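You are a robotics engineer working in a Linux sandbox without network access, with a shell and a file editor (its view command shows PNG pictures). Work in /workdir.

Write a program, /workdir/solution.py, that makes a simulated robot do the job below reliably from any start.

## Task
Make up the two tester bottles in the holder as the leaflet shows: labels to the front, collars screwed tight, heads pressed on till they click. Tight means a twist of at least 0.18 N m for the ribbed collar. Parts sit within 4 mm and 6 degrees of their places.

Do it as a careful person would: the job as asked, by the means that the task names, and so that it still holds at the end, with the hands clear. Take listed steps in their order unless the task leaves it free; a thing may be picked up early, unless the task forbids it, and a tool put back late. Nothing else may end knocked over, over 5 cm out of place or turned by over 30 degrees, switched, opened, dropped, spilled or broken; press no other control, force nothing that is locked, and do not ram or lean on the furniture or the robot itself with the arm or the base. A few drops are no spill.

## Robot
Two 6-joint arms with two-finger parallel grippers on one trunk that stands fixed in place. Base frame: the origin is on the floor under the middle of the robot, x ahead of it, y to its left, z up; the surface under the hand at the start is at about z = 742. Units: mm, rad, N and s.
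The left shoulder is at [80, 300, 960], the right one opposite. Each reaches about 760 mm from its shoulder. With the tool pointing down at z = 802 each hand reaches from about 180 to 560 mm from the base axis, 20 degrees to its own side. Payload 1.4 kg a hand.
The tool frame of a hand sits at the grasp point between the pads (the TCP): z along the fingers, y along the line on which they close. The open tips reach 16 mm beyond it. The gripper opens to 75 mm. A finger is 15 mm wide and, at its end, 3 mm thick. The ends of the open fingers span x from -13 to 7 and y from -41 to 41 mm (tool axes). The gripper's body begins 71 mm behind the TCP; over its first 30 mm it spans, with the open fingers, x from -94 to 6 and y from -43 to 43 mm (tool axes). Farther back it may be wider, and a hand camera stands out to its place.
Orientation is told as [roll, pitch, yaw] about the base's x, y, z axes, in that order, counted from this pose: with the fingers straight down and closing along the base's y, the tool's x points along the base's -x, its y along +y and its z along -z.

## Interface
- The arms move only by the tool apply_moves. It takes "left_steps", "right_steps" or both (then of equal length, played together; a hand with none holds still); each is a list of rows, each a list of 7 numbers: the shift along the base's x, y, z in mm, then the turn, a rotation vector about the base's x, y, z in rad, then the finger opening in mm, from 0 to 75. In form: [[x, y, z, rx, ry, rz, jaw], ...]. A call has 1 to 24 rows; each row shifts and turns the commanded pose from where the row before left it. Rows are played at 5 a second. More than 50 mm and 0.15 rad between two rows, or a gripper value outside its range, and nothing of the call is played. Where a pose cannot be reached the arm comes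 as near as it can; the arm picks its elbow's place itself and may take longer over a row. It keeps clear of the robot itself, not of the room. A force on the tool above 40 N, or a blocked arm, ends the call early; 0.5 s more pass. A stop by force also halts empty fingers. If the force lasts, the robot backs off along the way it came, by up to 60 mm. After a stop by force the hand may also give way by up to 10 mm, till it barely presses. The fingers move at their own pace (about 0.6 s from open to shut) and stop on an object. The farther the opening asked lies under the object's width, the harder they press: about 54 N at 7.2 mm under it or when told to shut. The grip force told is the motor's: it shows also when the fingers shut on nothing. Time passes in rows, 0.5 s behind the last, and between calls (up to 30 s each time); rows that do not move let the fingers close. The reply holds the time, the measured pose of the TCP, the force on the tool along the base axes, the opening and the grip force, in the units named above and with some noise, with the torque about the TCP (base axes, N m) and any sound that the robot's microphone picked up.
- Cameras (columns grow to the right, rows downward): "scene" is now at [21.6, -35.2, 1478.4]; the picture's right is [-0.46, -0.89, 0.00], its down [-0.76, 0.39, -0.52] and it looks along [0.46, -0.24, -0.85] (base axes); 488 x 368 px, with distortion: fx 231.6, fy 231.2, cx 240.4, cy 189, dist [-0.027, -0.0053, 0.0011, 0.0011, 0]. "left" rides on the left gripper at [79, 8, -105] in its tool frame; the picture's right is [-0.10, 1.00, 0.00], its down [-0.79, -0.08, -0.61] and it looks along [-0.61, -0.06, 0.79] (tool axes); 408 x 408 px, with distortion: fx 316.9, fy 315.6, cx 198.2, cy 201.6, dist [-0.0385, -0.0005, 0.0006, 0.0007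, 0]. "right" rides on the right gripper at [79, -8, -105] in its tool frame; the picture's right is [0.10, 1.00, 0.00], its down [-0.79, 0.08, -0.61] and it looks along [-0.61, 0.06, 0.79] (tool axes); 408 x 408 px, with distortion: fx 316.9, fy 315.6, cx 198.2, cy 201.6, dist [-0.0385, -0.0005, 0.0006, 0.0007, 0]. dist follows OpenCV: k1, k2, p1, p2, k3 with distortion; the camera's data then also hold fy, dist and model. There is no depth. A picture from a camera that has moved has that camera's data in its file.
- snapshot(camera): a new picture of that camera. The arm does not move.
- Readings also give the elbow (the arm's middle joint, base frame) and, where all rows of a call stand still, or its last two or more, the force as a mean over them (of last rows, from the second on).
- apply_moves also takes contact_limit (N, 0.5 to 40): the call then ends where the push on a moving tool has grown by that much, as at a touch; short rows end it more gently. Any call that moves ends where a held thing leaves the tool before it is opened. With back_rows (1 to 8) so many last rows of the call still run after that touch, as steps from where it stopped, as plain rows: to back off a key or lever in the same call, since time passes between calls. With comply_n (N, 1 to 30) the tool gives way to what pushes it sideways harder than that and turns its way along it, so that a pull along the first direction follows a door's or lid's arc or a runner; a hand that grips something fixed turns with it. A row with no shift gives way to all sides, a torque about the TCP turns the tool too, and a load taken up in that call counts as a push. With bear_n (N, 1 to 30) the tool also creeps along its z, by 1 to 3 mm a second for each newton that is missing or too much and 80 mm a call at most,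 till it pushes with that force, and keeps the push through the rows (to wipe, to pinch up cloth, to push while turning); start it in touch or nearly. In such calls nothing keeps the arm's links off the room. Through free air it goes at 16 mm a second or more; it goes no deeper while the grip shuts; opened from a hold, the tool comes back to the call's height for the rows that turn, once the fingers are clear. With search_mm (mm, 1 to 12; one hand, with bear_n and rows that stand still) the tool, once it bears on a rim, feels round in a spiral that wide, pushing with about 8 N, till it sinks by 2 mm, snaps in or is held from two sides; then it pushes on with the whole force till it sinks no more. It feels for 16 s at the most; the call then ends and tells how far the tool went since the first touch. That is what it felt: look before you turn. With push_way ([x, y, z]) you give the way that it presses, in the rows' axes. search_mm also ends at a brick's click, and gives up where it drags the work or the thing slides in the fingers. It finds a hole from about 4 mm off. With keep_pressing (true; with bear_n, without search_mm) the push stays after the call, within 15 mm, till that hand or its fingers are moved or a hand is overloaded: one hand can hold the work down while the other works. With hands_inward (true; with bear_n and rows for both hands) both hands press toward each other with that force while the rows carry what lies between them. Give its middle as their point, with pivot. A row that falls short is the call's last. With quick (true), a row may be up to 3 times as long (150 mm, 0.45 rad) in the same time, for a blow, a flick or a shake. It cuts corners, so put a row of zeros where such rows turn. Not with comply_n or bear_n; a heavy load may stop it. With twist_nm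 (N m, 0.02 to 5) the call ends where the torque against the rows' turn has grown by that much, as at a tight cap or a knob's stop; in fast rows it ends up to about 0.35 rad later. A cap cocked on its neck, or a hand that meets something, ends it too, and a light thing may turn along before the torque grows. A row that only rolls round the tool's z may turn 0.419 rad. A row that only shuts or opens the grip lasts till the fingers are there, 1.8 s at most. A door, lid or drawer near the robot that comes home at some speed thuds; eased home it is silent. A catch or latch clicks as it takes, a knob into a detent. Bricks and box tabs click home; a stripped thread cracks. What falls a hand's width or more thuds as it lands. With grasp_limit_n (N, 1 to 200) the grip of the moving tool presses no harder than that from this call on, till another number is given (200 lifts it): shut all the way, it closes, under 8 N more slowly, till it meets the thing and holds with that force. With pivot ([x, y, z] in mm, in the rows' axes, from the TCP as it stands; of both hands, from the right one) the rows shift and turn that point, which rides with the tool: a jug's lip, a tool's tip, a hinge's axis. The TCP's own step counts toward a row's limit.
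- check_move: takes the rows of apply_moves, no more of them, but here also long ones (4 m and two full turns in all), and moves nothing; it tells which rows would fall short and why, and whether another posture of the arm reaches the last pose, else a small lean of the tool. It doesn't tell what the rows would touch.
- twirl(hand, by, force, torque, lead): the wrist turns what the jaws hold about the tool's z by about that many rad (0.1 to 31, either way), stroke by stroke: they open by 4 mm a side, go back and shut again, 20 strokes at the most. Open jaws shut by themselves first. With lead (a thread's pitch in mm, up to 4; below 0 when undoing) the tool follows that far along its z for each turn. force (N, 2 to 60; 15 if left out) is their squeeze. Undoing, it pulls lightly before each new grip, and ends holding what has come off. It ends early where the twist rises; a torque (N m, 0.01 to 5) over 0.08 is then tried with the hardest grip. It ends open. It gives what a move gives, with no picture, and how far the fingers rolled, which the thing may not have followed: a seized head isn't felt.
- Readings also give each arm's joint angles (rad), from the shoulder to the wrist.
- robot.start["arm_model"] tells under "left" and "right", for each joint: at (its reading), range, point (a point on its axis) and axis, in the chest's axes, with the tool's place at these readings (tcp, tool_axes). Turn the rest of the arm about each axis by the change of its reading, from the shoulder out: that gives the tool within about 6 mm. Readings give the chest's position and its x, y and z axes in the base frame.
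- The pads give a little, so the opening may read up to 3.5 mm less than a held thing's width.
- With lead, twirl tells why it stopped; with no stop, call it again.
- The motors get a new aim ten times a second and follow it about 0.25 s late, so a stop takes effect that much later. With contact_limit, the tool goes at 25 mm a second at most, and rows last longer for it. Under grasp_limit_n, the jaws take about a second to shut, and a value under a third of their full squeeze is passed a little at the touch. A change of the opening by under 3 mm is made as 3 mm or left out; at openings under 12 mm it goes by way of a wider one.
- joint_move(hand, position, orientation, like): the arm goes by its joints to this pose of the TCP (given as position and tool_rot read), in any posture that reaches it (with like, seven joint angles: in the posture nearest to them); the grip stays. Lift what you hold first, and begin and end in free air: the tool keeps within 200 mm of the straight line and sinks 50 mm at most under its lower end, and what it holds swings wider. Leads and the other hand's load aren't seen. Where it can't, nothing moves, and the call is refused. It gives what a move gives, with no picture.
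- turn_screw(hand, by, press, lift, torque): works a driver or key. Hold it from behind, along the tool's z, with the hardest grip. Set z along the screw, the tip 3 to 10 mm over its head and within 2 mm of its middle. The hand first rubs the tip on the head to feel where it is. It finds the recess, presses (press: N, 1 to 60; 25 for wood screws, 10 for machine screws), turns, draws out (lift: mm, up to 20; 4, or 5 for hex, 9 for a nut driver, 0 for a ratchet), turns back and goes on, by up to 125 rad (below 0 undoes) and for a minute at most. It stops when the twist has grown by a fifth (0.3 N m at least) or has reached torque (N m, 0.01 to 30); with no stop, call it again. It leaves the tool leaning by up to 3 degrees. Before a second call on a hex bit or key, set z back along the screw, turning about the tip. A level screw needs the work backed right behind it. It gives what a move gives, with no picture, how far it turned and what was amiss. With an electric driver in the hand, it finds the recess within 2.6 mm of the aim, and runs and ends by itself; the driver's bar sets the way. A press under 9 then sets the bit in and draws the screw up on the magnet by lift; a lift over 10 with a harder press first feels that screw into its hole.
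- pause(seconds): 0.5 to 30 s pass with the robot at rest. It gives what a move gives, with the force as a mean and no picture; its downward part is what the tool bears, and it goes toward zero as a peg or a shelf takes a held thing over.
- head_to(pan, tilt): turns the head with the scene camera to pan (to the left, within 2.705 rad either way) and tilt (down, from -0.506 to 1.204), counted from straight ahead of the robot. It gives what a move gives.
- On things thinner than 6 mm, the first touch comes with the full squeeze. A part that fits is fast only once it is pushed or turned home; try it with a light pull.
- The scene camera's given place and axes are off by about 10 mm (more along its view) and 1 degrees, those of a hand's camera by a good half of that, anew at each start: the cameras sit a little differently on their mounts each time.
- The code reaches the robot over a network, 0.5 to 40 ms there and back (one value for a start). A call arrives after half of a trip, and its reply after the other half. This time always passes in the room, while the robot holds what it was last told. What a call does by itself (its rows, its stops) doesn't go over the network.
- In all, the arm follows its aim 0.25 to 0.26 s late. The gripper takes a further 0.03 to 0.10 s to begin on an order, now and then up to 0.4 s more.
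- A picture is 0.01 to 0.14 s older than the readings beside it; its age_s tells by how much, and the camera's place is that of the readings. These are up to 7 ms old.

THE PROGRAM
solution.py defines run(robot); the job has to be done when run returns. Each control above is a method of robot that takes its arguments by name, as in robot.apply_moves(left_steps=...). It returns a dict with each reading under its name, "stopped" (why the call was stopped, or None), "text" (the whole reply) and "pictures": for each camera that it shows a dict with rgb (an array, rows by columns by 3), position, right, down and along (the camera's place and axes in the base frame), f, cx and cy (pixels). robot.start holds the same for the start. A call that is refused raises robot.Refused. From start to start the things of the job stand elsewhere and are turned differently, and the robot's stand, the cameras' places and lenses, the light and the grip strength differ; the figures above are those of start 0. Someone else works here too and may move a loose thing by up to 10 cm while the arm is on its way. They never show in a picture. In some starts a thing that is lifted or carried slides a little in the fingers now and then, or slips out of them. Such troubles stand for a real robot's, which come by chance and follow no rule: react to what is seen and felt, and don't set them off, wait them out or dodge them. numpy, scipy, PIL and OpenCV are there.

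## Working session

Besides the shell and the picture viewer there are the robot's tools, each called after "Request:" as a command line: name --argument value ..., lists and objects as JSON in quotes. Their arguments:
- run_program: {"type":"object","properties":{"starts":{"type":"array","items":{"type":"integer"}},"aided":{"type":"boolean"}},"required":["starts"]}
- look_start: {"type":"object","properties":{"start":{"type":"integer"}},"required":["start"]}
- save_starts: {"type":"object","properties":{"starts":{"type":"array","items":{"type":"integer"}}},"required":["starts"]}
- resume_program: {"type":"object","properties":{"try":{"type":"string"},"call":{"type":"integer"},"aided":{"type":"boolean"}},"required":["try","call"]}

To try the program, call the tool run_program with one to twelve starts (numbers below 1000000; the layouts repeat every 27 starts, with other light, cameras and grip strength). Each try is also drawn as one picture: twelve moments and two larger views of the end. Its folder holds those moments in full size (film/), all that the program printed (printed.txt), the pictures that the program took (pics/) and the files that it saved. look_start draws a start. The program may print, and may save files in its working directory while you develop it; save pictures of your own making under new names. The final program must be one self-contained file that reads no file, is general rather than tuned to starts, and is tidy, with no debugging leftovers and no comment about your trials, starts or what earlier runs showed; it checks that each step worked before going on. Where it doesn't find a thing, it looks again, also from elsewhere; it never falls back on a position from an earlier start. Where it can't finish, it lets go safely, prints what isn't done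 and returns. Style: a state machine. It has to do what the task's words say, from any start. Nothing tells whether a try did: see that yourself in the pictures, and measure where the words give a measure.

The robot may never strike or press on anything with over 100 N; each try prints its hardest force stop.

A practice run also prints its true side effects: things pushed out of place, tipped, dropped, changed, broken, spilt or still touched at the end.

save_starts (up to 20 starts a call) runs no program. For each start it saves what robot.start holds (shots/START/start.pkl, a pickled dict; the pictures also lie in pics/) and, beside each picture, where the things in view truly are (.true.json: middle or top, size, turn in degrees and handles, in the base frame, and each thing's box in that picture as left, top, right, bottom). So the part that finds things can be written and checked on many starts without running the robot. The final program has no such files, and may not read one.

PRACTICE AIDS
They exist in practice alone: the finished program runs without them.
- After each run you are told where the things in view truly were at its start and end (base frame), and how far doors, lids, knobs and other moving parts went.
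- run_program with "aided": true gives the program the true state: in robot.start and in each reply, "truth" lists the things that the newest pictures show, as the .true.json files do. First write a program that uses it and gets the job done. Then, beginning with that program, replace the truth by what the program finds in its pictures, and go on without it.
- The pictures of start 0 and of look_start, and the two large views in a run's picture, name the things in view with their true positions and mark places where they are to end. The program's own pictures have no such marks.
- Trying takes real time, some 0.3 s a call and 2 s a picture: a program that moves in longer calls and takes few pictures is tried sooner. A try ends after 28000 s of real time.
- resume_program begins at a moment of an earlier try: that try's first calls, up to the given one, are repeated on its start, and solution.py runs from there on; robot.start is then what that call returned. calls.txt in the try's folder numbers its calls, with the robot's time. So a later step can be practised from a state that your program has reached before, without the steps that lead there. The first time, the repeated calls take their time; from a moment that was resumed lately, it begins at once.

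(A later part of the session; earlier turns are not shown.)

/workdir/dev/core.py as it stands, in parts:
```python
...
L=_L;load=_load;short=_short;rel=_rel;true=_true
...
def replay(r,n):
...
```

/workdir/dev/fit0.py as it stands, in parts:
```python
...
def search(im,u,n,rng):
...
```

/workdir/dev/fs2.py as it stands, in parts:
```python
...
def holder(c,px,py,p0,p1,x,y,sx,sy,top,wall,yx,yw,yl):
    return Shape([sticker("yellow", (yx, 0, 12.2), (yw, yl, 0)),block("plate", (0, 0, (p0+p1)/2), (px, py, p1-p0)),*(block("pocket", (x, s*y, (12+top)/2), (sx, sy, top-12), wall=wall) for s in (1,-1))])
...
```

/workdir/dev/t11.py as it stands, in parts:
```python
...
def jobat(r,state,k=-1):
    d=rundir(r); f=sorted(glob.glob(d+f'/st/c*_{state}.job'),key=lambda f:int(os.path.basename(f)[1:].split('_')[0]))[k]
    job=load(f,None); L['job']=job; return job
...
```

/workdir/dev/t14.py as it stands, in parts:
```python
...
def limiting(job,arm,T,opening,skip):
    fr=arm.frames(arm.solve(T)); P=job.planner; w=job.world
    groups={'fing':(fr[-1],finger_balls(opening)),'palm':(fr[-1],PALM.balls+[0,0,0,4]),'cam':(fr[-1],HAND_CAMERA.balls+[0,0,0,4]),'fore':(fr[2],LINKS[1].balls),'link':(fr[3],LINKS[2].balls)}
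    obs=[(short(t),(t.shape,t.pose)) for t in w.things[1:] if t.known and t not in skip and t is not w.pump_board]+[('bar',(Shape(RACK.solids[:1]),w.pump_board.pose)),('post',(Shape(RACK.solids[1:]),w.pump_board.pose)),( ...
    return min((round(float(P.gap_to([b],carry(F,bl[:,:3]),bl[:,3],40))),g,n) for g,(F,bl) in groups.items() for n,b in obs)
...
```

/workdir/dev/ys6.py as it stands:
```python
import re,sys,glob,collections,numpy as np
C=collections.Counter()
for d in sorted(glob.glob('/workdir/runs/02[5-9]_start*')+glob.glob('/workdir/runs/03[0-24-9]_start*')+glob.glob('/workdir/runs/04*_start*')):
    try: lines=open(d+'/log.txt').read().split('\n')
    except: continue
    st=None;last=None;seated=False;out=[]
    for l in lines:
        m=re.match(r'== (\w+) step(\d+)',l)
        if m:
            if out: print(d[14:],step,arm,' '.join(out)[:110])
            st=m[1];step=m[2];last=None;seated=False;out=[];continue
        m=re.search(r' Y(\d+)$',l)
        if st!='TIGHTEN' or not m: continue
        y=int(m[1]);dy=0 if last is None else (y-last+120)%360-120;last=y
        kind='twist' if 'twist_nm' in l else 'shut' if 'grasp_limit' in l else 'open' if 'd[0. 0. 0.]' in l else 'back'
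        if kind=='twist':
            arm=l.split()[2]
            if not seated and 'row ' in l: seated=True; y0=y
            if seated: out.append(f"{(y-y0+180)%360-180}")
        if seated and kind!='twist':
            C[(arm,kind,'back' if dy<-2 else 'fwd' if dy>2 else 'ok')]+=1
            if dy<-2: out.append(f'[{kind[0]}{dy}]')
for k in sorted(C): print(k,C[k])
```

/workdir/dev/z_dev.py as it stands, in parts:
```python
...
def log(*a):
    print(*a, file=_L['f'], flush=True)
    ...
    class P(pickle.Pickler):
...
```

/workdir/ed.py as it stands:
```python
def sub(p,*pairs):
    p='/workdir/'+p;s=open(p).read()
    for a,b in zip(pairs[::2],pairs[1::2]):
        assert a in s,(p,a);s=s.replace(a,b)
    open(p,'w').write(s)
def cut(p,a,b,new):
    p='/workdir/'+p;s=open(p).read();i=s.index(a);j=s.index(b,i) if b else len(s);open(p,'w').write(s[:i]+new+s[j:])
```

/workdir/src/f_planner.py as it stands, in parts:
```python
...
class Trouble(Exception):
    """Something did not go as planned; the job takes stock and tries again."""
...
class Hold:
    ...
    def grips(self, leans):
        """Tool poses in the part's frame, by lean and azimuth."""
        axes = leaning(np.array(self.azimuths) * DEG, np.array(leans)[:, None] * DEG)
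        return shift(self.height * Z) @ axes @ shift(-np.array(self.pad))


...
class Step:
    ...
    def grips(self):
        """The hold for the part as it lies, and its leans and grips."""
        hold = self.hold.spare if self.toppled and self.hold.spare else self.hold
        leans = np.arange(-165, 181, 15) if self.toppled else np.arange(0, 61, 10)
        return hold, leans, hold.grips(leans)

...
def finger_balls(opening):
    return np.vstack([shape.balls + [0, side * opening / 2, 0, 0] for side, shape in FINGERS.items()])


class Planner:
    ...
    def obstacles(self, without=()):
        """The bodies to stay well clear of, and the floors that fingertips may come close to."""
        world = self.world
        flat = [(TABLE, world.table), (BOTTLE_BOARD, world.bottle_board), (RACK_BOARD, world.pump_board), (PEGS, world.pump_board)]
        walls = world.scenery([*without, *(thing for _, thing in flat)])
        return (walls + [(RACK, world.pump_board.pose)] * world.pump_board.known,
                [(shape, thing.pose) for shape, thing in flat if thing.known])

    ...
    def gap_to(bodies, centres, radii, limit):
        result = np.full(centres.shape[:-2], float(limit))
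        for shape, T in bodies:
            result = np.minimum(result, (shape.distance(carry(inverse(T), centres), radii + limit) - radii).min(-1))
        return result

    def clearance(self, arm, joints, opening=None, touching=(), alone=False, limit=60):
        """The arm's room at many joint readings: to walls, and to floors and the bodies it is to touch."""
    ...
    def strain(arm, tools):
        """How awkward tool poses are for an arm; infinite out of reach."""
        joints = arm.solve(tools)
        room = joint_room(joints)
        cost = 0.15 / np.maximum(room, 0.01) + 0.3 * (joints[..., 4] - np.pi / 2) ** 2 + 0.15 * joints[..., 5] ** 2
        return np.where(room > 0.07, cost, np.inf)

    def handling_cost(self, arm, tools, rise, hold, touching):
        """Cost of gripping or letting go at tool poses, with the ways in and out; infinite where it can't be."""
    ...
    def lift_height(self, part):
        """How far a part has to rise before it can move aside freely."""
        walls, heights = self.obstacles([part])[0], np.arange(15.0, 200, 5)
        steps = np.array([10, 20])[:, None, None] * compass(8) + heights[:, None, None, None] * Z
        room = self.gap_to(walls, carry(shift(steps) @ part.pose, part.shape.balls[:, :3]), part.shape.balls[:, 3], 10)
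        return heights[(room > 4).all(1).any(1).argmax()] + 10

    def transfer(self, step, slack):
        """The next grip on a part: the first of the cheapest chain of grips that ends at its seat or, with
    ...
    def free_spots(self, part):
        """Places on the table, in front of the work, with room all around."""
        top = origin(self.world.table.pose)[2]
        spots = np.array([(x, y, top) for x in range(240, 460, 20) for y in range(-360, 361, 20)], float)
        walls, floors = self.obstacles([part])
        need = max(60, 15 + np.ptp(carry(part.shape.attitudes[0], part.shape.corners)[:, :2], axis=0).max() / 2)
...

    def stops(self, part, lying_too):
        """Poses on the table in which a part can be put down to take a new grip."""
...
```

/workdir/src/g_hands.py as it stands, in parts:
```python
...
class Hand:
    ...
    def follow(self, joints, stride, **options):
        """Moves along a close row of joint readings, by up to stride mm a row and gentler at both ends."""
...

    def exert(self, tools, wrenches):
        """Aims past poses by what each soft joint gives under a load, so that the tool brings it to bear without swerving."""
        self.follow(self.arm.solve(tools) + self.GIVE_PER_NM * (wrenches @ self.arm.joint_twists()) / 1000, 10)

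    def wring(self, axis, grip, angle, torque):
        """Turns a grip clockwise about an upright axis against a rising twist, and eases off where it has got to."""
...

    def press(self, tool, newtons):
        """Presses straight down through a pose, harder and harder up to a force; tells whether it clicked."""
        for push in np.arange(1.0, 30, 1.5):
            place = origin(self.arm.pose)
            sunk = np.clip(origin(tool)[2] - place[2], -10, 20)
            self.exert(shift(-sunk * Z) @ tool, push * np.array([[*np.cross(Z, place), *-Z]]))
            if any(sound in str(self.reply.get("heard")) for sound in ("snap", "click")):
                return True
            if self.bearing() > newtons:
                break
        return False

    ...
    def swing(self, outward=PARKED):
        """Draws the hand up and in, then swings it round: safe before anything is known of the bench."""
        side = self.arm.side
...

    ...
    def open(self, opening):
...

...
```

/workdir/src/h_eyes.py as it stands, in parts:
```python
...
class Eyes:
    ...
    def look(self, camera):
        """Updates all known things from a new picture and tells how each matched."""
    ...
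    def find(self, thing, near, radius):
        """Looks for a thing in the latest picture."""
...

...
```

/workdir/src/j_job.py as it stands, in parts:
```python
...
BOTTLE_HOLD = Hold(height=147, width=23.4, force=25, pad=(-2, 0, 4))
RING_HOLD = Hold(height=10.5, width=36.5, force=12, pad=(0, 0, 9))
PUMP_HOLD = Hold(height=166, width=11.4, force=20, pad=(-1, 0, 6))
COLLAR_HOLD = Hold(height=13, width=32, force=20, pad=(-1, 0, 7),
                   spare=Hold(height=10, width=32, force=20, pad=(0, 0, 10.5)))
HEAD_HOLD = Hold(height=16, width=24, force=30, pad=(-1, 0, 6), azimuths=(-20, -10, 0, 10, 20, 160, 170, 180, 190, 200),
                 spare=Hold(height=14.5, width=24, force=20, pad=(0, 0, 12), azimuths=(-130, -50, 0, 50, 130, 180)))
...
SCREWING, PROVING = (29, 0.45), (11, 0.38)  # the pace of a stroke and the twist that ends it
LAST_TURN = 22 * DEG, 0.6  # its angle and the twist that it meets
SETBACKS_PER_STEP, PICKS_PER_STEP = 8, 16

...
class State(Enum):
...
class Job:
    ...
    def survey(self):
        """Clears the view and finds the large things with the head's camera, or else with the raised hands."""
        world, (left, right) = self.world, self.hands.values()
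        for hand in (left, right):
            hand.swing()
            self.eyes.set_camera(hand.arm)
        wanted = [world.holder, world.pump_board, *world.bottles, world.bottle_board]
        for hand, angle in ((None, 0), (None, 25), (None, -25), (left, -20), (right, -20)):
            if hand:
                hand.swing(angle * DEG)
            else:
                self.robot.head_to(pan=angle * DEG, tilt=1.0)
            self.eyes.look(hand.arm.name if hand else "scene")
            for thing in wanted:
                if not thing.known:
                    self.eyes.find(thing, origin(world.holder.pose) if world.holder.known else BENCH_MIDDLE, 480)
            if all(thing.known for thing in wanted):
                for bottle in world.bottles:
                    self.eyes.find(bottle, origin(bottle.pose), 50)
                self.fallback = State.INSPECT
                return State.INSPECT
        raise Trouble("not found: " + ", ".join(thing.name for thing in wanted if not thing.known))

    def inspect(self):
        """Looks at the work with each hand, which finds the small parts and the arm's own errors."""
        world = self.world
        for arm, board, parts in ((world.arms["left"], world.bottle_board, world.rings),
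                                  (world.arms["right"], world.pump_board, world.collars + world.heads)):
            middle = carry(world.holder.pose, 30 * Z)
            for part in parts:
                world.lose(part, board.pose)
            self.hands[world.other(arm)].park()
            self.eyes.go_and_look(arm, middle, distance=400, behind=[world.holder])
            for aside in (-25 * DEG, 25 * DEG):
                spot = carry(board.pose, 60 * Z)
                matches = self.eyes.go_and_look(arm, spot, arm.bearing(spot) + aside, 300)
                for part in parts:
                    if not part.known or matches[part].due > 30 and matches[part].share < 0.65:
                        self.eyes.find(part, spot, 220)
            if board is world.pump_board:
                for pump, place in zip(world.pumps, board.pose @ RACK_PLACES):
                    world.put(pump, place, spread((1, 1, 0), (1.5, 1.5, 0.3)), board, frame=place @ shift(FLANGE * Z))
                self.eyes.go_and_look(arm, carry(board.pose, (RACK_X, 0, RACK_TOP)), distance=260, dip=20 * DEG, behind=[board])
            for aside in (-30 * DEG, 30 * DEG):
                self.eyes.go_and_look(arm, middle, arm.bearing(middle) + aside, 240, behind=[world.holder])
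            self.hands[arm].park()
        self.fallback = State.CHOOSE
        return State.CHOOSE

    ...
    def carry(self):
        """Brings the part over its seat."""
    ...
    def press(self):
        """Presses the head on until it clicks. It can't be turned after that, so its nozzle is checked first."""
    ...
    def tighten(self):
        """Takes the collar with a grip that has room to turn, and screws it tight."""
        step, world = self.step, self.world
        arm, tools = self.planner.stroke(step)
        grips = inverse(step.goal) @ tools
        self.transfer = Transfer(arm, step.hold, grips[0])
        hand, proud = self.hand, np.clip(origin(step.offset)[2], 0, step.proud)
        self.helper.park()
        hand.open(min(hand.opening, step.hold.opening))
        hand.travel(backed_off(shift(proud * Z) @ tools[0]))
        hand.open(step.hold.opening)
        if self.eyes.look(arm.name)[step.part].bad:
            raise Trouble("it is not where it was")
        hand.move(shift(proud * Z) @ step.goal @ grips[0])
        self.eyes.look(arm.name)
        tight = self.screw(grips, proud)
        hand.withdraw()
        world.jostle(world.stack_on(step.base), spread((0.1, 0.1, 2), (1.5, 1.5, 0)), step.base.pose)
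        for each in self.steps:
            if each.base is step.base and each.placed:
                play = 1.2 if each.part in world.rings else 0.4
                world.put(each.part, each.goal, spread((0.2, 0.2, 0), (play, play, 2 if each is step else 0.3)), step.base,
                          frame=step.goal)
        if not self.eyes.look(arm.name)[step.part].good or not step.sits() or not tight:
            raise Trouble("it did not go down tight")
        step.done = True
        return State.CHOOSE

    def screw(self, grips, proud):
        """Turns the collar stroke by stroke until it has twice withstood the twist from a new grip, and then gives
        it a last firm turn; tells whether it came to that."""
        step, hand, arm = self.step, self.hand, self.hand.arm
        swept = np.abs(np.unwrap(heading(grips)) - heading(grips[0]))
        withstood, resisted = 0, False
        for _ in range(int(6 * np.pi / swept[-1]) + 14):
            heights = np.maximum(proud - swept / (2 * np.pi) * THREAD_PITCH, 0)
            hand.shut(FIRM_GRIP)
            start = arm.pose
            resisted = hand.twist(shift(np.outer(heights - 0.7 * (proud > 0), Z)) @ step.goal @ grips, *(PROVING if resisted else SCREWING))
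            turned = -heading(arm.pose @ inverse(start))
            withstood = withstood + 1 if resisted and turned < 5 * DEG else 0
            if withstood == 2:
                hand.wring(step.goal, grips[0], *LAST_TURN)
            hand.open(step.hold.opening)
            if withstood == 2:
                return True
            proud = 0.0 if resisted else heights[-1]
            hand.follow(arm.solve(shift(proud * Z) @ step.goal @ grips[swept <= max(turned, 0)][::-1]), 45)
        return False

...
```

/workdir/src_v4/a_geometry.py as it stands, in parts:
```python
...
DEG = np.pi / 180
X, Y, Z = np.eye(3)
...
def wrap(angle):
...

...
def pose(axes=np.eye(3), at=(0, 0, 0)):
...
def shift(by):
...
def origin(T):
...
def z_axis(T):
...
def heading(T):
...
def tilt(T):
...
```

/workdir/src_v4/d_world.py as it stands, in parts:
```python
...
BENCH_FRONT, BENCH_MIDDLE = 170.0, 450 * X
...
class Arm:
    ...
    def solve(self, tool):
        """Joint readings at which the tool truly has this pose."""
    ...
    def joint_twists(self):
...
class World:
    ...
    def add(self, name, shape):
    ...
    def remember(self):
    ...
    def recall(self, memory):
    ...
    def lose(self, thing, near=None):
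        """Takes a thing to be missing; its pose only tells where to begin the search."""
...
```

View /tmp/m.png

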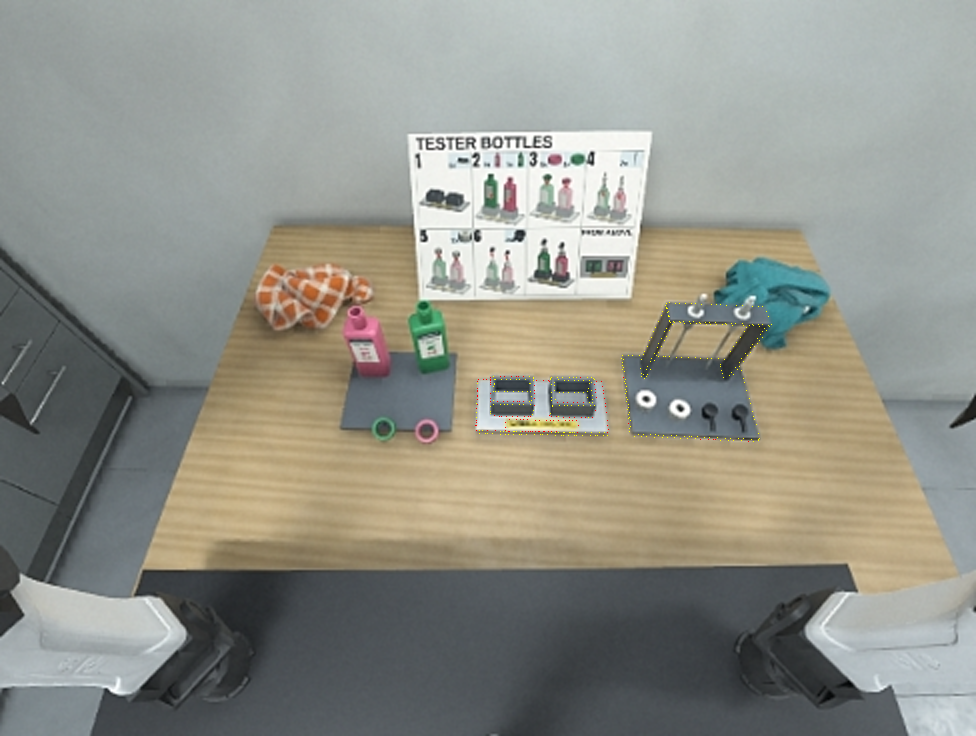

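```bash
cd /workdir && python3 - <<'E'
from ed import *
cut('src/j_job.py','        wanted = [world.holder','    def inspect(self):','''        wanted = [world.holder, world.pump_board, *world.bottles, world.bottle_board]
        for thing in wanted:
            world.lose(thing)
        for hand, angle in ((None, 0), (None, 25), (None, -25), (left, -20), (right, -20), (None, 10), (None, -10)):
            if hand:
                hand.swing(angle * DEG)
                self.eyes.look(hand.arm.name)
            else:
                self.robot.head_to(pan=angle * DEG, tilt=1.0)
                self.eyes.look("scene")
            if all(thing.known or self.eyes.find(thing, origin(world.holder.pose) if world.holder.known else BENCH_MIDDLE, 480)
                   for thing in wanted):
                for bottle in world.bottles:
                    self.eyes.find(bottle, origin(bottle.pose), 50)
                self.fallback = State.INSPECT
                return State.INSPECT
            if hand:
                hand.swing()
        raise Trouble(f"the {next(thing.name for thing in wanted if not thing.known)} is not to be seen")

''')
E
cd dev; cat > t17.py <<'E'
from core import *
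seen=set()
for d in sorted(glob.glob('/workdir/runs/0*_start*'),reverse=True):
    r,s=d.split('/')[-1].split('_start')
    if s in seen or not os.path.exists(d+'/st/p005.pkl') or int(r)<24: continue
    try: job,pic=replay(f'{r}_{s}',5)
    except Exception as e: continue
    if pic.camera!='scene' or not L['truth']: continue
    seen.add(s); w=job.world; m=w.remember(); out=[]
    for seed in range(2):
        w.recall(m); w.random=np.random.default_rng(seed+1)
        for t in [w.holder,w.pump_board,*w.bottles,w.bottle_board]:
            ok=job.eyes.find(t,origin(w.holder.pose) if w.holder.known else BENCH_MIDDLE,480)
            if not ok: out.append('MISS '+short(t)); break
            x=true(t)
            if x:
                e=np.linalg.norm((carry(t.pose,t.shape.middle)-x['centre'])[:2]); dy=wrap(heading(t.pose)-(x['yaw']+90)*DEG)/DEG
                if e>30 or abs(dy)>8 and not(t is w.bottle_board and abs(dy)>172): out.append(f'{short(t)} e{e:.0f} y{dy:.0f}')
    print(r,s,out,flush=True)
E
nohup python3 t17.py > /tmp/t17.txt 2>&1 &
cd /workdir; grep -B3 -A8 'twist_nm' runs/034_start42/log.txt | grep -B1 -A7 'n[0-9]* d.* j0  ->' | tail -22 | cut -c1-200
```

```text
      lag [-4.4 -6.8 -1.7] [ -1.4  -4.5   6.8  -7.1 -67.2 -46.2]
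   c407 t572 l n5 d[6.  8.6 1.5] r[-0.4 -0.7  4.4] j0  -> [503.7 -75.1 907.2] F[-2.   0.5  1. ] M[-0.03, -0.07, 0.25] g30.8/47.1   Y83
   c408 t573 l n2 d[ 0.1 -0.1 -0. ] r[ 0.   0.  -0.2] j0  -> [503.7 -75.1 907.2] F[-1.7  1.4  0.1] M[-0.07, -0.04, 0.25] g30.8/47.1   Y83
   c409 t574 l n2 d[ 0.1 -0.1 -0. ] r[ 0.   0.  -0.2] j0  -> [504.2 -74.9 907.6] F[-2.8  1.9  0.1] M[-0.12, -0.22, 0.3] g30.8/46.9   Y83
   c410 t575 l n2 d[-0.  -0.2 -0.1] r[ 0.   0.  -0.2] j0  -> [504.2 -74.6 907.1] F[ 0.  -1.9  0.3] M[-0.08, 0.05, 0.31] g30.8/47.0   Y83
   c411 t576 l n2 d[0. 0. 0.] r[0. 0. 0.] j48  -> [504.4 -76.  907.2] F[ 1.1 -1.1  0.9] M[0.01, 0.02, 0.04] g47.6/0.1   Y83
   c412 t578 l n5 d[-27.    4.8  35.1] r[-0.1  0.1 -0.3] j48  -> [478.4 -70.6 941.4] F[ 2.3 -3.8 -0.6] M[-0.03, 0.01, 0.05] g47.6/0.0   Y83
--
   c469 t640 r n5 d[  7.   17.6 -41.5] r[ 0.   0.2 -0.2] j48  -> [ 499.2 -175.9  914.7] F[-0.4 -0.1  1.8] M[0.01, 0.03, 0.03] g47.8/0.1   Y281
  p198 r ho149:68 bobo77:90 grbo96:78 pibo182:86 grri17:84 piri112:91 pu047:90 pu162:87 co042:81 co1120:95 seat[-0.3  0.   6.4] ax[-0. -0.] btilt0.1 T[ 1.8 -7.5  9.8] T[ 1.7 -7.4  9.4]
   c471 t642 r n3 d[0. 0. 0.] r[0. 0. 0.] j0 {'grasp_limit_n': 45} -> [ 499.6 -175.6  914.2] F[ 1.5 -0.1  2.8] M[-0.08, 0.07, 0.02] g31.2/40.1   Y281
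   c472 t647 r n23 d[-5.  10.   0.1] r[   3.4    0.8 -109.9] j0 {'twist_nm': 0.45} -> [ 494.9 -166.1  914.7] F[-5.3 -3.8 -0.8] M[0.0, -0.03, 0.05] g31.2/39.8   Y28
--
   c512 t741 r n24 d[-3.5  2.1  1.9] r[  1.6   0.3 -44.5] j0 {'twist_nm': 0.38} -> [ 498.8 -173.4  909.4] F[-2.7 -0.9 -0.8] M[-0.02, -0.04, -0.01] g30.0/44.2 stopped in row 4 (right hand): the torque 
   c513 t745 r n15 d[-0.5 -6.8 -0.9] r[  0.4   1.6 -23.7] j0  -> [ 499.5 -174.9  910.5] F[3.8 0.5 0.5] M[-0.02, -0.11, 0.89] g30.4/46.0   Y312
      lag [-1.2 -5.3 -2. ] [-3.6 -0.5  1.   5.1 34.8 65.7]
   c514 t746 r n5 d[-0.6  6.   1. ] r[ 0.  -1.   4.2] j0  -> [ 499.  -173.6  910.8] F[-2.2 -0.3 -1. ] M[-0.02, -0.09, 0.25] g30.4/46.6   Y313
   c515 t747 r n2 d[-0.4 -0.2 -0.4] r[ 0.   0.2 -0.2] j0  -> [ 498.9 -173.3  910.8] F[-0.3 -0.6 -0.6] M[0.0, -0.06, 0.27] g30.4/46.4   Y313
   c516 t748 r n2 d[-0.4 -0.3 -0.4] r[ 0.   0.2 -0.2] j0  -> [ 498.9 -173.6  910.6] F[2.6 0.6 1.7] M[-0.07, 0.0, 0.32] g30.4/46.3   Y313
   c517 t749 r n2 d[-0.4 -0.2 -0.3] r[ 0.   0.2 -0.2] j0  -> [ 498.6 -173.7  910.6] F[ 2.9 -0.2  1.8] M[0.02, 0.05, 0.3] g30.4/46.0   Y313
   c518 t750 r n2 d[0. 0. 0.] r[0. 0. 0.] j48  -> [ 496.1 -173.9  909.1] F[ 1.1 -0.2  0.3] M[0.03, -0.02, 0.03] g48.4/0.1   Y312
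   c519 t752 r n5 d[-14.2 -15.   39.7] r[ 0.3  0.7 -0.7] j48  -> [ 482.6 -191.2  948.2] F[-2.1  0.5 -2. ] M[0.0, -0.06, 0.01] g48.4/0.1   Y312
```

```bash
cd /workdir && cat > dev/ys7.py <<'E'
import re,glob,sys,numpy as np
for f in sorted(glob.glob(f'/workdir/runs/{sys.argv[1]}_start*/log.txt')):
    T=open(f).read()
    for blk in re.findall(r'== TIGHTEN.*?(?=\n==)',T,re.S):
        L=[l for l in blk.split('\n') if l.startswith('   c')]
        i=max([k for k,l in enumerate(L) if 'twist_nm' in l],default=None)
        if i is None: continue
        o=[]
        for l in L[i:]:
            y=re.search(r' Y(\d+)$',l); M=eval(re.search(r'M(\[.*?\])',l)[1]); p=np.array(re.search(r'-> \[(.*?)\]',l)[1].split(),float)
            if ' j48' in l and o[-1][-1]!=')': o.append(f"open Y{y and y[1]} (moved {np.linalg.norm(p-q):.1f})"); break
            o.append(f"Y{y and y[1]}/{M[2]}"); q=p
        print(f[14:25],*o)
E
python3 dev/ys7.py 034
```

```text
034_start32 Y308/0.0 Y308/0.65 Y308/0.34 Y308/0.35 Y308/0.32 Y308/0.37 open Y308 (moved 0.6)
034_start32 Y294/0.04 Y295/0.35 Y295/0.23 Y295/0.25 Y295/0.28 Y295/0.32 open Y295 (moved 0.2)
034_start33 Y36/0.03 Y38/0.61 Y38/0.13 Y38/0.15 Y38/0.26 Y38/0.27 open Y38 (moved 1.5)
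034_start33 Y171/0.06 Y179/0.56 Y180/0.1 Y180/0.14 Y180/0.19 Y180/0.1 open Y179 (moved 2.7)
034_start36 Y78/0.02 Y88/0.46 Y88/0.22 Y88/0.19 Y88/0.18 Y88/0.17 open Y89 (moved 1.0)
034_start36 Y340/0.0 Y347/0.2 Y347/0.21 Y347/0.19 Y347/0.16 Y347/0.19 open Y347 (moved 1.5)
034_start37 Y328/0.07 Y334/0.69 Y334/0.09 Y334/0.13 Y334/0.16 Y334/0.19 open Y334 (moved 2.7)
034_start42 Y71/-0.01 Y83/0.8 Y83/0.25 Y83/0.25 Y83/0.3 Y83/0.31 open Y83 (moved 1.4)
034_start42 Y301/-0.01 Y312/0.89 Y313/0.25 Y313/0.27 Y313/0.32 Y313/0.3 open Y312 (moved 2.9)
```

```bash
cd /workdir && cat >> dev/ys5.py <<'E'
print('by age')
C=collections.defaultdict(lambda:[0,0])
for r in rows:
    if not r['prev']: age=0; continue
    dy=(r['Y']-r['prev']['Y']+180)%360-180
    if r['ph'] in('open','shut') and r['f'][-2:] in ('15','18','20','22','25'):
        k=(r['ph'],min(age,5)); C[k][0]+=dy<-2; C[k][1]+=1
    if r['ph']=='twist': age=0 if dy>=5 else age+1
for k in sorted(C): print(k,C[k])
E
python3 dev/ys5.py 033 | sed -n '/by age/,$p'; cat >> dev/ys6.py <<'E'
E
python3 dev/ys6.py | grep '^0' | python3 -c "
import sys,collections
C=collections.defaultdict(lambda:[0,0])
for l in sys.stdin:
    T=l.split()[3:]; y=-100; age=0; seq=[]
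    for t in T:
        if t[0]=='[':
            if t[-1]!=']': break
            y+=int(t[2:-1]); seq[-1][1 if t[1]=='o' else 2]=1
        else:
            try: v=int(t)
            except: break
            age=0 if v-y>=5 else age+1; y=v; seq.append([age,0,0])
    for i,(a,o,s) in enumerate(seq):
        C['o',min(a,3)][0]+=o; C['o',min(a,3)][1]+=1
        if i<len(seq)-1: C['s',min(a,3)][0]+=s; C['s',min(a,3)][1]+=1
for k in sorted(C): print(k,C[k])
"
```

```text
by age
('open', 0) [13, 79]
('open', 1) [0, 48]
('open', 2) [5, 35]
('open', 3) [2, 28]
('open', 4) [0, 21]
('open', 5) [2, 109]
('shut', 0) [10, 83]
('shut', 1) [4, 48]
('shut', 2) [1, 35]
('shut', 3) [2, 27]
('shut', 4) [0, 21]
('shut', 5) [0, 106]
('o', 0) [36, 203]
('o', 1) [7, 124]
('o', 2) [1, 101]
('o', 3) [0, 36]
('s', 0) [48, 201]
('s', 1) [10, 122]
('s', 2) [4, 20]
('s', 3) [0, 25]
```

```bash
cd /workdir && python3 - <<'E'
from ed import *
cut('src/g_hands.py','    def exert(self','            if any(sound','''    def press(self, tool, newtons):
        """Presses straight down through a pose, harder and harder up to a force; tells whether it clicked.
        The aim leads by what each soft joint gives, so that the tool does not swerve."""
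        arm = self.arm
        for push in np.arange(1.0, 30, 1.5):
            sunk = np.clip(origin(tool)[2] - origin(arm.pose)[2], -10, 20)
            torques = push * np.concatenate([np.cross(Z, origin(arm.pose)), -Z]) @ arm.joint_twists() / 1000
            self.follow([arm.solve(shift(-sunk * Z) @ tool) + self.GIVE_PER_NM * torques], 10)
''')
sub('src/j_job.py','''LAST_TURN = 22 * DEG, 0.6  # its angle and the twist that it meets
''','''PROOFS = 4  # how often in a row a collar has to withstand the twist
''','''            if withstood == 2:
                hand.wring(step.goal, grips[0], *LAST_TURN)
            hand.open(step.hold.opening)
            if withstood == 2:
''','''            hand.open(step.hold.opening)
            if withstood == PROOFS:
''','''until it has twice withstood the twist from a new grip, and then gives
        it a last firm turn; tells whether it came to that."""''','''until it keeps withstanding the twist from a new grip, so that letting
        go does not loosen it; tells whether it came to that."""''','swept[-1]) + 14)','swept[-1]) + 6 * PROOFS)')
E
cat /tmp/t17.txt | grep -v '\[\]'; wc -l /tmp/t17.txt; cat dev/t11.py dev/t14.py | head -50
```

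```text
3 /tmp/t17.txt
from core import *
def jobat(r,state,k=-1):
    d=rundir(r); f=sorted(glob.glob(d+f'/st/c*_{state}.job'),key=lambda f:int(os.path.basename(f)[1:].split('_')[0]))[k]
    job=load(f,None); L['job']=job; return job
if __name__=='__main__':
  for r,k in (('027_2',-1),('027_13',7)):
    job=jobat(r,'PICK',k); w=job.world; p=job.step.part; P=job.planner; B=w.pump_board.pose
    print(r,p.name,carry(inverse(B),origin(p.pose)))
    leans=np.arange(20,66,2.5); hold=Hold(13,32,20,(-1,0,10),tuple(range(0,360,5))); grips=hold.grips(leans)
    for x in (20,35,50,62):
        o=''
        for y in (-50,-25,0,25,50):
            at=B@shift((x,y,8)); best=(-99,)
            for arm in w.arms.values():
                tools=at@grips; ok=np.isfinite(P.strain(arm,tools))
                if not ok.any(): continue
                a,b=P.clearance(arm,arm.solve(tools[ok]),hold.opening,[p],True,20); c=np.where(b>0,a,-50); i=c.argmax(); li,ai=np.argwhere(ok)[i]
                best=max(best,(c[i],arm.name[0],leans[li],wrap(ai*5*DEG)/DEG))
            o+=f" | {best[0]:.0f} {best[1]} l{best[2]:.0f} a{best[3]:.0f}"
        print(x,o)
from t11 import *
def limiting(job,arm,T,opening,skip):
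    fr=arm.frames(arm.solve(T)); P=job.planner; w=job.world
    groups={'fing':(fr[-1],finger_balls(opening)),'palm':(fr[-1],PALM.balls+[0,0,0,4]),'cam':(fr[-1],HAND_CAMERA.balls+[0,0,0,4]),'fore':(fr[2],LINKS[1].balls),'link':(fr[3],LINKS[2].balls)}
    obs=[(short(t),(t.shape,t.pose)) for t in w.things[1:] if t.known and t not in skip and t is not w.pump_board]+[('bar',(Shape(RACK.solids[:1]),w.pump_board.pose)),('post',(Shape(RACK.solids[1:]),w.pump_board.pose)),('trunk',(TRUNK,arm.stand())),('back',(BACKDROP,w.holder.pose))]
    return min((round(float(P.gap_to([b],carry(F,bl[:,:3]),bl[:,3],40))),g,n) for g,(F,bl) in groups.items() for n,b in obs)
if __name__=='__main__':
    job=jobat('027_2','PICK',-1); w=job.world; p=job.step.part; P=job.planner; B=w.pump_board.pose; arm=w.arms['right']
    w.set_down(p,B@shift((55,25,8)),1)
    S=P.rake_strokes(p,heading(B)+np.pi,50)
    N=np.array([g.ravel() for g in np.meshgrid((15, 30, 40, 50), (-90, 90), range(-15, 46, 15))]).T
    for i,n in enumerate(N):
        if n[0]<40: continue
        print(n,round(P.strain(arm,S[:,i]).max(),1),*[limiting(job,arm,S[k,i],0,[p]) for k in (2,3,4)],P.clearance(arm,arm.solve(S[:4,i]),0,[p],True,20)[1].min().round())
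```

```bash
cd /workdir && python3 - <<'E'
import cv2,glob,numpy as np
ims=[]
for s in (31,34,36,37,39,43,44,45):
    fs=sorted(glob.glob(f'runs/034_start{s}/film/*'))
    if s==31: print([f.split('/')[-1] for f in fs], cv2.imread(fs[-1]).shape)
    im=cv2.imread(fs[-1]); im=cv2.resize(im,(480,int(480*im.shape[0]/im.shape[1]))); cv2.putText(im,str(s),(5,20),0,.7,(0,255,255),2); ims.append(im)
cv2.imwrite('/tmp/m.png',np.vstack([np.hstack(ims[:3]),np.hstack(ims[3:6]),np.hstack(ims[6:]+[ims[0]*0])]))
E
```

```text
['00_0s.png', '01_24s.png', '02_46s.png', '03_71s.png', '04_91s.png', '05_108s.png', '06_124s.png', '07_145s.png', '08_218s.png', '09_282s.png', '10_345s.png', '11_378s.png'] (400, 640, 3)
```

View /tmp/m.png

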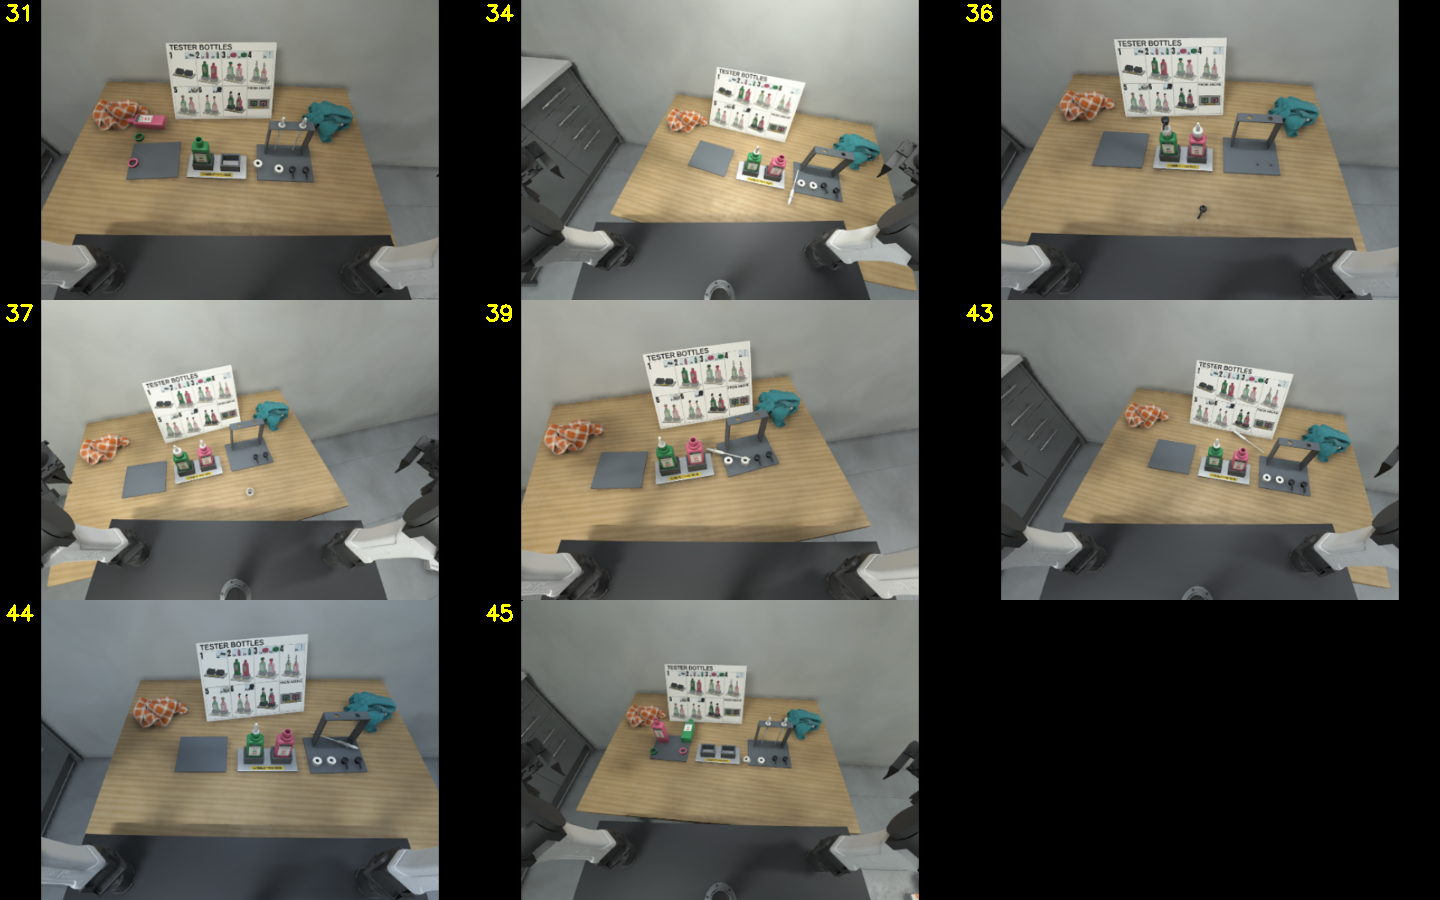

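```bash
cd /workdir/dev && cat > t18.py <<'E'
from t14 import *
for r in sys.argv[1:]:
    job=jobat(r,'PICK',-1); w=job.world; st=job.step; p=st.part; P=job.planner
    for s,h in zip(job.steps,np.repeat([BOTTLE_HOLD,RING_HOLD,PUMP_HOLD,COLLAR_HOLD,HEAD_HOLD],2)): s.hold=h
    hold,leans,grips=st.grips(); top=origin(w.table.pose)[2]
    print(r,p.name,'grip pt',carry(p.pose,hold.height*Z)-top*Z,'axis',z_axis(p.pose),'x',p.pose[:3,0])
    for arm in w.arms.values():
        T=p.pose@grips; s=P.strain(arm,T); c=P.handling_cost(arm,T,P.lift_height(p),hold,[p])
        o=f'  {arm.name} reach {np.isfinite(s).sum()} ok {np.isfinite(c).sum()} leans {leans[np.isfinite(c).any(1)]} lift {P.lift_height(p)}'
        if np.isfinite(s).any():
            a,b=P.clearance(arm,arm.solve(T[np.isfinite(s)]),hold.opening,[p],True,20); i=np.minimum(a,b).argmax()
            o+=f' best wall {a[i]:.1f} floor {b[i]:.1f} {limiting(job,arm,T[np.isfinite(s)][i],hold.opening,[p])}'
        print(o)
    t=time.time(); tr=P.transfer(st,16); print('  ->',tr and (tr.arm.name,round(180-tilt(tr.grip)/DEG),tr.stop is not None and (origin(tr.stop),z_axis(tr.stop))),round(time.time()-t,1))
E
python3 t18.py 034_31 034_34 034_36 034_37 034_39 034_43 034_44 034_45; grep -n -E '^==|^!!|find' ../runs/034_start37/log.txt | sed -n '/DROP/,$p' | head -40 | cut -c1-150
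```

```text
034_31 pink bottle grip pt [640.65 453.85  10.35] axis [ 0.09  0.99 -0.09] x [-0.01 -0.09 -1.  ]
  left reach 124 ok 0 leans [] lift 25.0 best wall 7.6 floor -8.0 (8, 'link', 'back')
  right reach 0 ok 0 leans [] lift 25.0
  -> None 21.6
034_34 pump grip pt [ 642.14 -199.36   10.22] axis [0.25 0.97 0.04] x [-0.01 -0.04  1.  ]
  left reach 0 ok 0 leans [] lift 25.0
  right reach 123 ok 0 leans [] lift 25.0 best wall -2.6 floor -6.0 (-3, 'fing', 'back')
  -> None 12.4
034_36 head grip pt [280.29 -26.63  10.79] axis [-0.51 -0.73  0.45] x [ 0.86 -0.49  0.17]
  left reach 20 ok 0 leans [] lift 25.0 best wall 20.0 floor -2.2 (26, 'fing', 'trunk')
  right reach 17 ok 0 leans [] lift 25.0 best wall -0.4 floor -2.3 (0, 'link', 'pu1')
  -> None 3.4
034_37 collar grip pt [300.85 -46.86  11.75] axis [ 0.02  0.01 -1.  ] x [-0.09 -1.   -0.01]
  left reach 164 ok 81 leans [-165 -150 -135  150  165  180] lift 25.0 best wall 20.0 floor 5.5 (32, 'fing', 'trunk')
  right reach 195 ok 91 leans [-165 -150 -135  150  165  180] lift 25.0 best wall 20.0 floor 5.5 (15, 'link', 'pu1')
  -> None 16.7
034_39 pump grip pt [552.64  57.97  -7.55] axis [ 0.39  0.87 -0.31] x [0.13 0.28 0.95]
  left reach 96 ok 0 leans [] lift 25.0 best wall -12.0 floor -19.6 (-12, 'fore', 'pu0')
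  right reach 129 ok 0 leans [] lift 25.0 best wall -20.3 floor -21.3 (-20, 'cam', 'co0')
  -> None 12.1
034_43 pump grip pt [ 637.36 -188.02   15.13] axis [0.69 0.72 0.06] x [-0.04 -0.04  1.  ]
  left reach 14 ok 0 leans [] lift 25.0 best wall -1.9 floor -4.3 (-2, 'cam', 'ho')
  right reach 92 ok 0 leans [] lift 25.0 best wall 5.0 floor -1.0 (5, 'palm', 'back')
  -> None 13.4
034_44 pump grip pt [663.37  84.35   6.27] axis [ 0.11  0.97 -0.22] x [0.02 0.22 0.97]
  left reach 90 ok 0 leans [] lift 25.0 best wall 2.2 floor -9.5 (2, 'link', 'back')
  right reach 45 ok 0 leans [] lift 25.0 best wall -9.4 floor -15.4 (-15, 'palm', 'bobo')
  -> None 12.0
034_45 green bottle grip pt [744.37 173.99  18.26] axis [ 0.99 -0.06 -0.09] x [-0.09 -0.   -1.  ]
  left reach 112 ok 0 leans [] lift 25.0 best wall -5.9 floor -26.3 (-20, 'cam', 'bobo')
  right reach 0 ok 0 leans [] lift 25.0
  -> None 20.5
562:!! DROP step 7 row 9
564:!! Trouble the left arm stopped in row 1: the held thing left the tool
565:== RECOVER step7 collar call411 cpu76
569:== CHOOSE step7 collar call414 cpu76
571:== LOCATE step7 collar call415 cpu76
586:  find co1 False [431.1 119.8 989.2] h155 t5 ([408.0, 230.0, 910.0], -51.0, 0)
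590:  find co1 False [431.1 119.8 989.2] h155 t5 ([408.0, 230.0, 910.0], -51.0, 0)
593:  find co1 True [ 359.1 -126.9  768.2] h117 t69 ([365.0, -141.0, 759.0], 45.0, 90)
596:  find co1 True [ 353.1 -123.6  772.8] h152 t88 ([365.0, -141.0, 759.0], 45.0, 90)
597:== PICK step7 collar call431 cpu86
598:== RAKE step7 collar call431 cpu123
613:== LOCATE step7 collar call442 cpu165
617:  find co1 True [ 340.6 -109.7  776.6] h153 t179 ([346.0, -121.0, 754.0], 116.0, 180)
618:== PICK step7 collar call445 cpu167
619:== RAKE step7 collar call445 cpu200
635:== LOCATE step7 collar call457 cpu254
641:  find co1 True [ 317.3 -115.7  776.9] h39 t179 ([323.0, -128.0, 754.0], 112.0, 180)
642:== PICK step7 collar call461 cpu255
643:== RAKE step7 collar call461 cpu290
659:== LOCATE step7 collar call472 cpu347
663:  find co1 True [ 293.4 -123.6  777.6] h56 t179 ([299.0, -137.0, 754.0], 112.0, 180)
664:== PICK step7 collar call475 cpu348
665:== RAKE step7 collar call475 cpu381
678:== LOCATE step7 collar call486 cpu434
683:  find co1 True [ 312.9 -107.3  777.5] h-88 t179 ([318.0, -120.0, 754.0], 112.0, 180)
684:== PICK step7 collar call489 cpu435
685:== RAKE step7 collar call489 cpu468
704:== LOCATE step7 collar call501 cpu523
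710:  find co1 True [ 291.7 -114.8  777. ] h-147 t178 
711:== PICK step7 collar call504 cpu524
712:== RAKE step7 collar call504 cpu558
731:== LOCATE step7 collar call515 cpu615
737:  find co1 True [310.5 -99.2 776.7] h-95 t179 ([315.0, -112.0, 754.0], 113.0, 180)
738:== PICK step7 collar call518 cpu616
739:== RAKE step7 collar call518 cpu650
755:== LOCATE step7 collar call529 cpu706
760:  find co1 True [ 285.8 -108.6  777.9] h40 t179 
761:== PICK step7 collar call532 cpu707
762:== RAKE step7 collar call532 cpu741
778:== LOCATE step7 collar call543 cpu800
```

```bash
cd /workdir/dev && cat > t19.py <<'E'
from t14 import *
for r in sys.argv[1:]:
    job=jobat(r,'PICK',-1); w=job.world; st=job.step; p=st.part; P=job.planner
    hold,leans,grips=st.grips(); stops=P.stops(p,True); print(r,len(stops),len(P.free_spots(p)))
    for g in range(0,len(stops),12):
        ok=np.array([[np.isfinite(P.handling_cost(arm,s@grips,30,hold,[p])) for arm in w.arms.values()] for s in stops[g:g+12]])
        arm=w.arms['left']; T=stops[g]@grips; reach=np.isfinite(P.strain(arm,T)); fb=finger_balls(hold.width)
        fl=P.gap_to(P.obstacles()[1],carry(T,fb[:,:3]),fb[:,3],20)
        print(origin(stops[g]),z_axis(stops[g]),'leans',leans[ok.any((0,1,3))],'reach',leans[reach.any(1)],'floor',fl.max(1)[reach.any(1)].round(1))
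E
python3 t19.py 034_37 034_36; grep -n -A12 '^def finger\|^FINGERS' ../src/b_shapes.py; sed -n '197,200p' ../src/b_shapes.py; cat /tmp/t17.txt | grep -v '\[\]'; wc -l /tmp/t17.txt
```

```text
034_37 72 223
[340.    -0.   757.15] [0. 0. 1.] leans [-30 -15   0  15  30  45] reach [-75 -60 -45 -30 -15   0  15  30  45  60  75] floor [-59.8 -40.7 -10.5   3.7   4.4   4.5   3.6   3.    2.7   2.8   3.2]
[300.   160.   757.15] [0. 0. 1.] leans [-30 -15   0  15  30  45] reach [-75 -60 -45 -30 -15   0  15  30  45  60  75] floor [-59.8 -40.7 -10.5   3.7   4.4   4.5   3.6   3.    2.7   2.8   3.2]
[ 380.   -160.    757.15] [0. 0. 1.] leans [-30 -15   0  15  30  45] reach [-75 -60 -45 -30  30  45  60  75  90] floor [-59.8 -40.7 -10.5   3.7   3.    2.7   2.8   3.2   3. ]
[240.   340.   757.15] [0. 0. 1.] leans [-30 -15   0  15  30  45] reach [-90 -75 -60 -45 -30 -15   0  15  30  45  60] floor [-59.  -59.8 -40.7 -10.5   3.7   4.4   4.5   3.6   3.    2.7   2.8]
[ 380.   -340.    757.15] [0. 0. 1.] leans [-30 -15   0  15  30  45] reach [75 90] floor [3.2 3. ]
[350.    -0.   773.15] [-1.  0.  0.] leans [-120 -105  -90  -75  -60  -45   60   75   90  105  120  135] reach [-120 -105  -90  -75  -60  -45  -30  -15   30   45   60] floor [  9.7  10.4  10.5   9.6   9.    8.7   8.8   9.2 -24.   -4.5   9.7]
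034_36 84 245
[353.06  -0.   743.41] [0. 0. 1.] leans [-30 -15   0  15  30  45] reach [-60 -45 -30 -15   0  15  30  45  60  75] floor [-35.4  -5.    9.5  10.3  10.5   9.5   8.8   8.3   8.    8.1]
[373.06 160.   743.41] [0. 0. 1.] leans [-30 -15   0  15  30  45] reach [-75 -60 -45 -30 -15   0  15  30  45  60] floor [-58.8 -35.4  -5.    9.5  10.3  10.5   9.5   8.8   8.3   8. ]
[ 353.06 -160.    743.41] [0. 0. 1.] leans [-30 -15   0  15  30  45] reach [-60 -45 -30 -15  15  30  45  60  75  90] floor [-35.4  -5.    9.5  10.3   9.5   8.8   8.3   8.    8.1   7.5]
[373.06 340.   743.41] [0. 0. 1.] leans [-30 -15   0  15  30  45] reach [-75 -60 -45 -30 -15   0  15  30  45  60  75] floor [-58.8 -35.4  -5.    9.5  10.3  10.5   9.5   8.8   8.3   8.    8.1]
[ 353.06 -340.    743.41] [0. 0. 1.] leans [-30 -15   0  15  30  45] reach [ 60  75  90 105] floor [  8.    8.1   7.5 -10.2]
[354.92   7.73 755.41] [-0.23 -0.97  0.  ] leans [] reach [-165 -150 -135 -120 -105  -90   45   60   75   90  105  120  135  150  165] floor [-22.5 -30.4 -17.8   1.3   2.    2.2 -17.8   1.3   2.    2.2   1.3   0.6   0.2  -0.    0.1]
[354.92  -7.73 755.41] [-0.23  0.97  0.  ] leans [] reach [-105  -90  -75  -60  -45  -30  -15] floor [ 2.   2.2  1.3  0.6  0.2 -0.   0.1]
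233:def finger_shape(side):
234-    mirror = np.array([1, side, 1])
235-    tip = np.vstack([FINGER_OUTLINE[2:5], [(-7.5, 2.4, 13.2)], FINGER_WAIST]) * mirror
236-    balls = np.vstack([beads((4, 1.5, 14), (2.5, 4, -12), 2, 3.5), beads((-6, 1.5, 12), (-26, 3, -12), 2, 3),
237-                       beads((-1, 1.5, 14), (-12, 4, -12), 2, 3.5), beads((2, 5, -17), (-4, 13, -56), 4, 11),
238-                       beads((-15, 5, -17), (-30, 13, -56), 4, 11), beads((-30, 4, -17), (-58, 13, -56), 4, 11),
239-                       beads((-72, 13, -63), (-90, 13, -66), 11)])
240-    return Shape([hull("black", tip, FINGER_OUTLINE * mirror),
241-                  hull("black", np.vstack([FINGER_WAIST, FINGER_ROOT]) * mirror),
242-                  hull("black", ((-46, 13.5, -62) + CORNERS * (52.5, 11, 10)) * mirror)], [balls * [1, side, 1, 1]])
243-
244-
245:FINGERS = {side: finger_shape(side) for side in (1, -1)}
246-PALM = Shape([block("black", (-44, 0, -76), (101, 88, 30)), pipe("black", (-44, 0, -195), (-44, 0, -90), 30, ())],
247-             [beads((x, -30, -77), (x, 30, -77), 16) for x in (-8, -32, -56, -80)]
248-             + [beads((-44, 0, -110), (-44, 0, -180), 33), [(-80, 0, -100, 18)]])
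249-HAND_CAMERA = Shape([block("black", (88, 0, -124), (36, 46, 50)), pipe("black", (-16, 0, -124), (85, 0, -130), 12, ())],
250-                    [beads((86, 0, -114), (90, 0, -134), 22), beads((-10, 0, -124), (70, 0, -130), 13)])
251-LINKS = [Shape([pipe("other", start - radius * unit(end - start), end + radius * unit(end - start), radius, ())
252-                for start, end, radius in rods], [beads(*rod) for rod in rods])
253-         for rods in ([(0 * Z, UPPER_ARM * Z, 50)], [(0 * Z, FOREARM * Z, 45)],
254-                      [(0 * Z, WRIST_LINK * Z, 40), (-59 * X + 40 * Z, -59 * X + WRIST_LINK * Z, 39)])]
255-TRUNK = Shape([block("other", (-38, 0, 433), (400, 880, 866)), block("other", (-50, 0, 1200), (200, 130, 700)),
256-               *(pipe("other", (60, y, 700), (60, y, 1090), 60, ()) for y in (300, -300))])
257-TABLE = Shape([block("wood", (500, 0, -50), (1400, 2400, 100))])
             [[(0, 0, 8, 8), (0, 0, 13, 12)], beads((-14, 0, 16.5), (-35, 0, 14), 4)],
             [Z, (0.24, 1, 0), (0.24, -1, 0), -Z, (0.34, 0, 1)])


034 42 ['pibo e2 y-179', 'pibo e3 y-179']
034 33 ['pibo e24 y-144', 'pibo e23 y-146']
033 15 ['pibo e14 y-178', 'pibo e14 y178']
18 /tmp/t17.txt
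```

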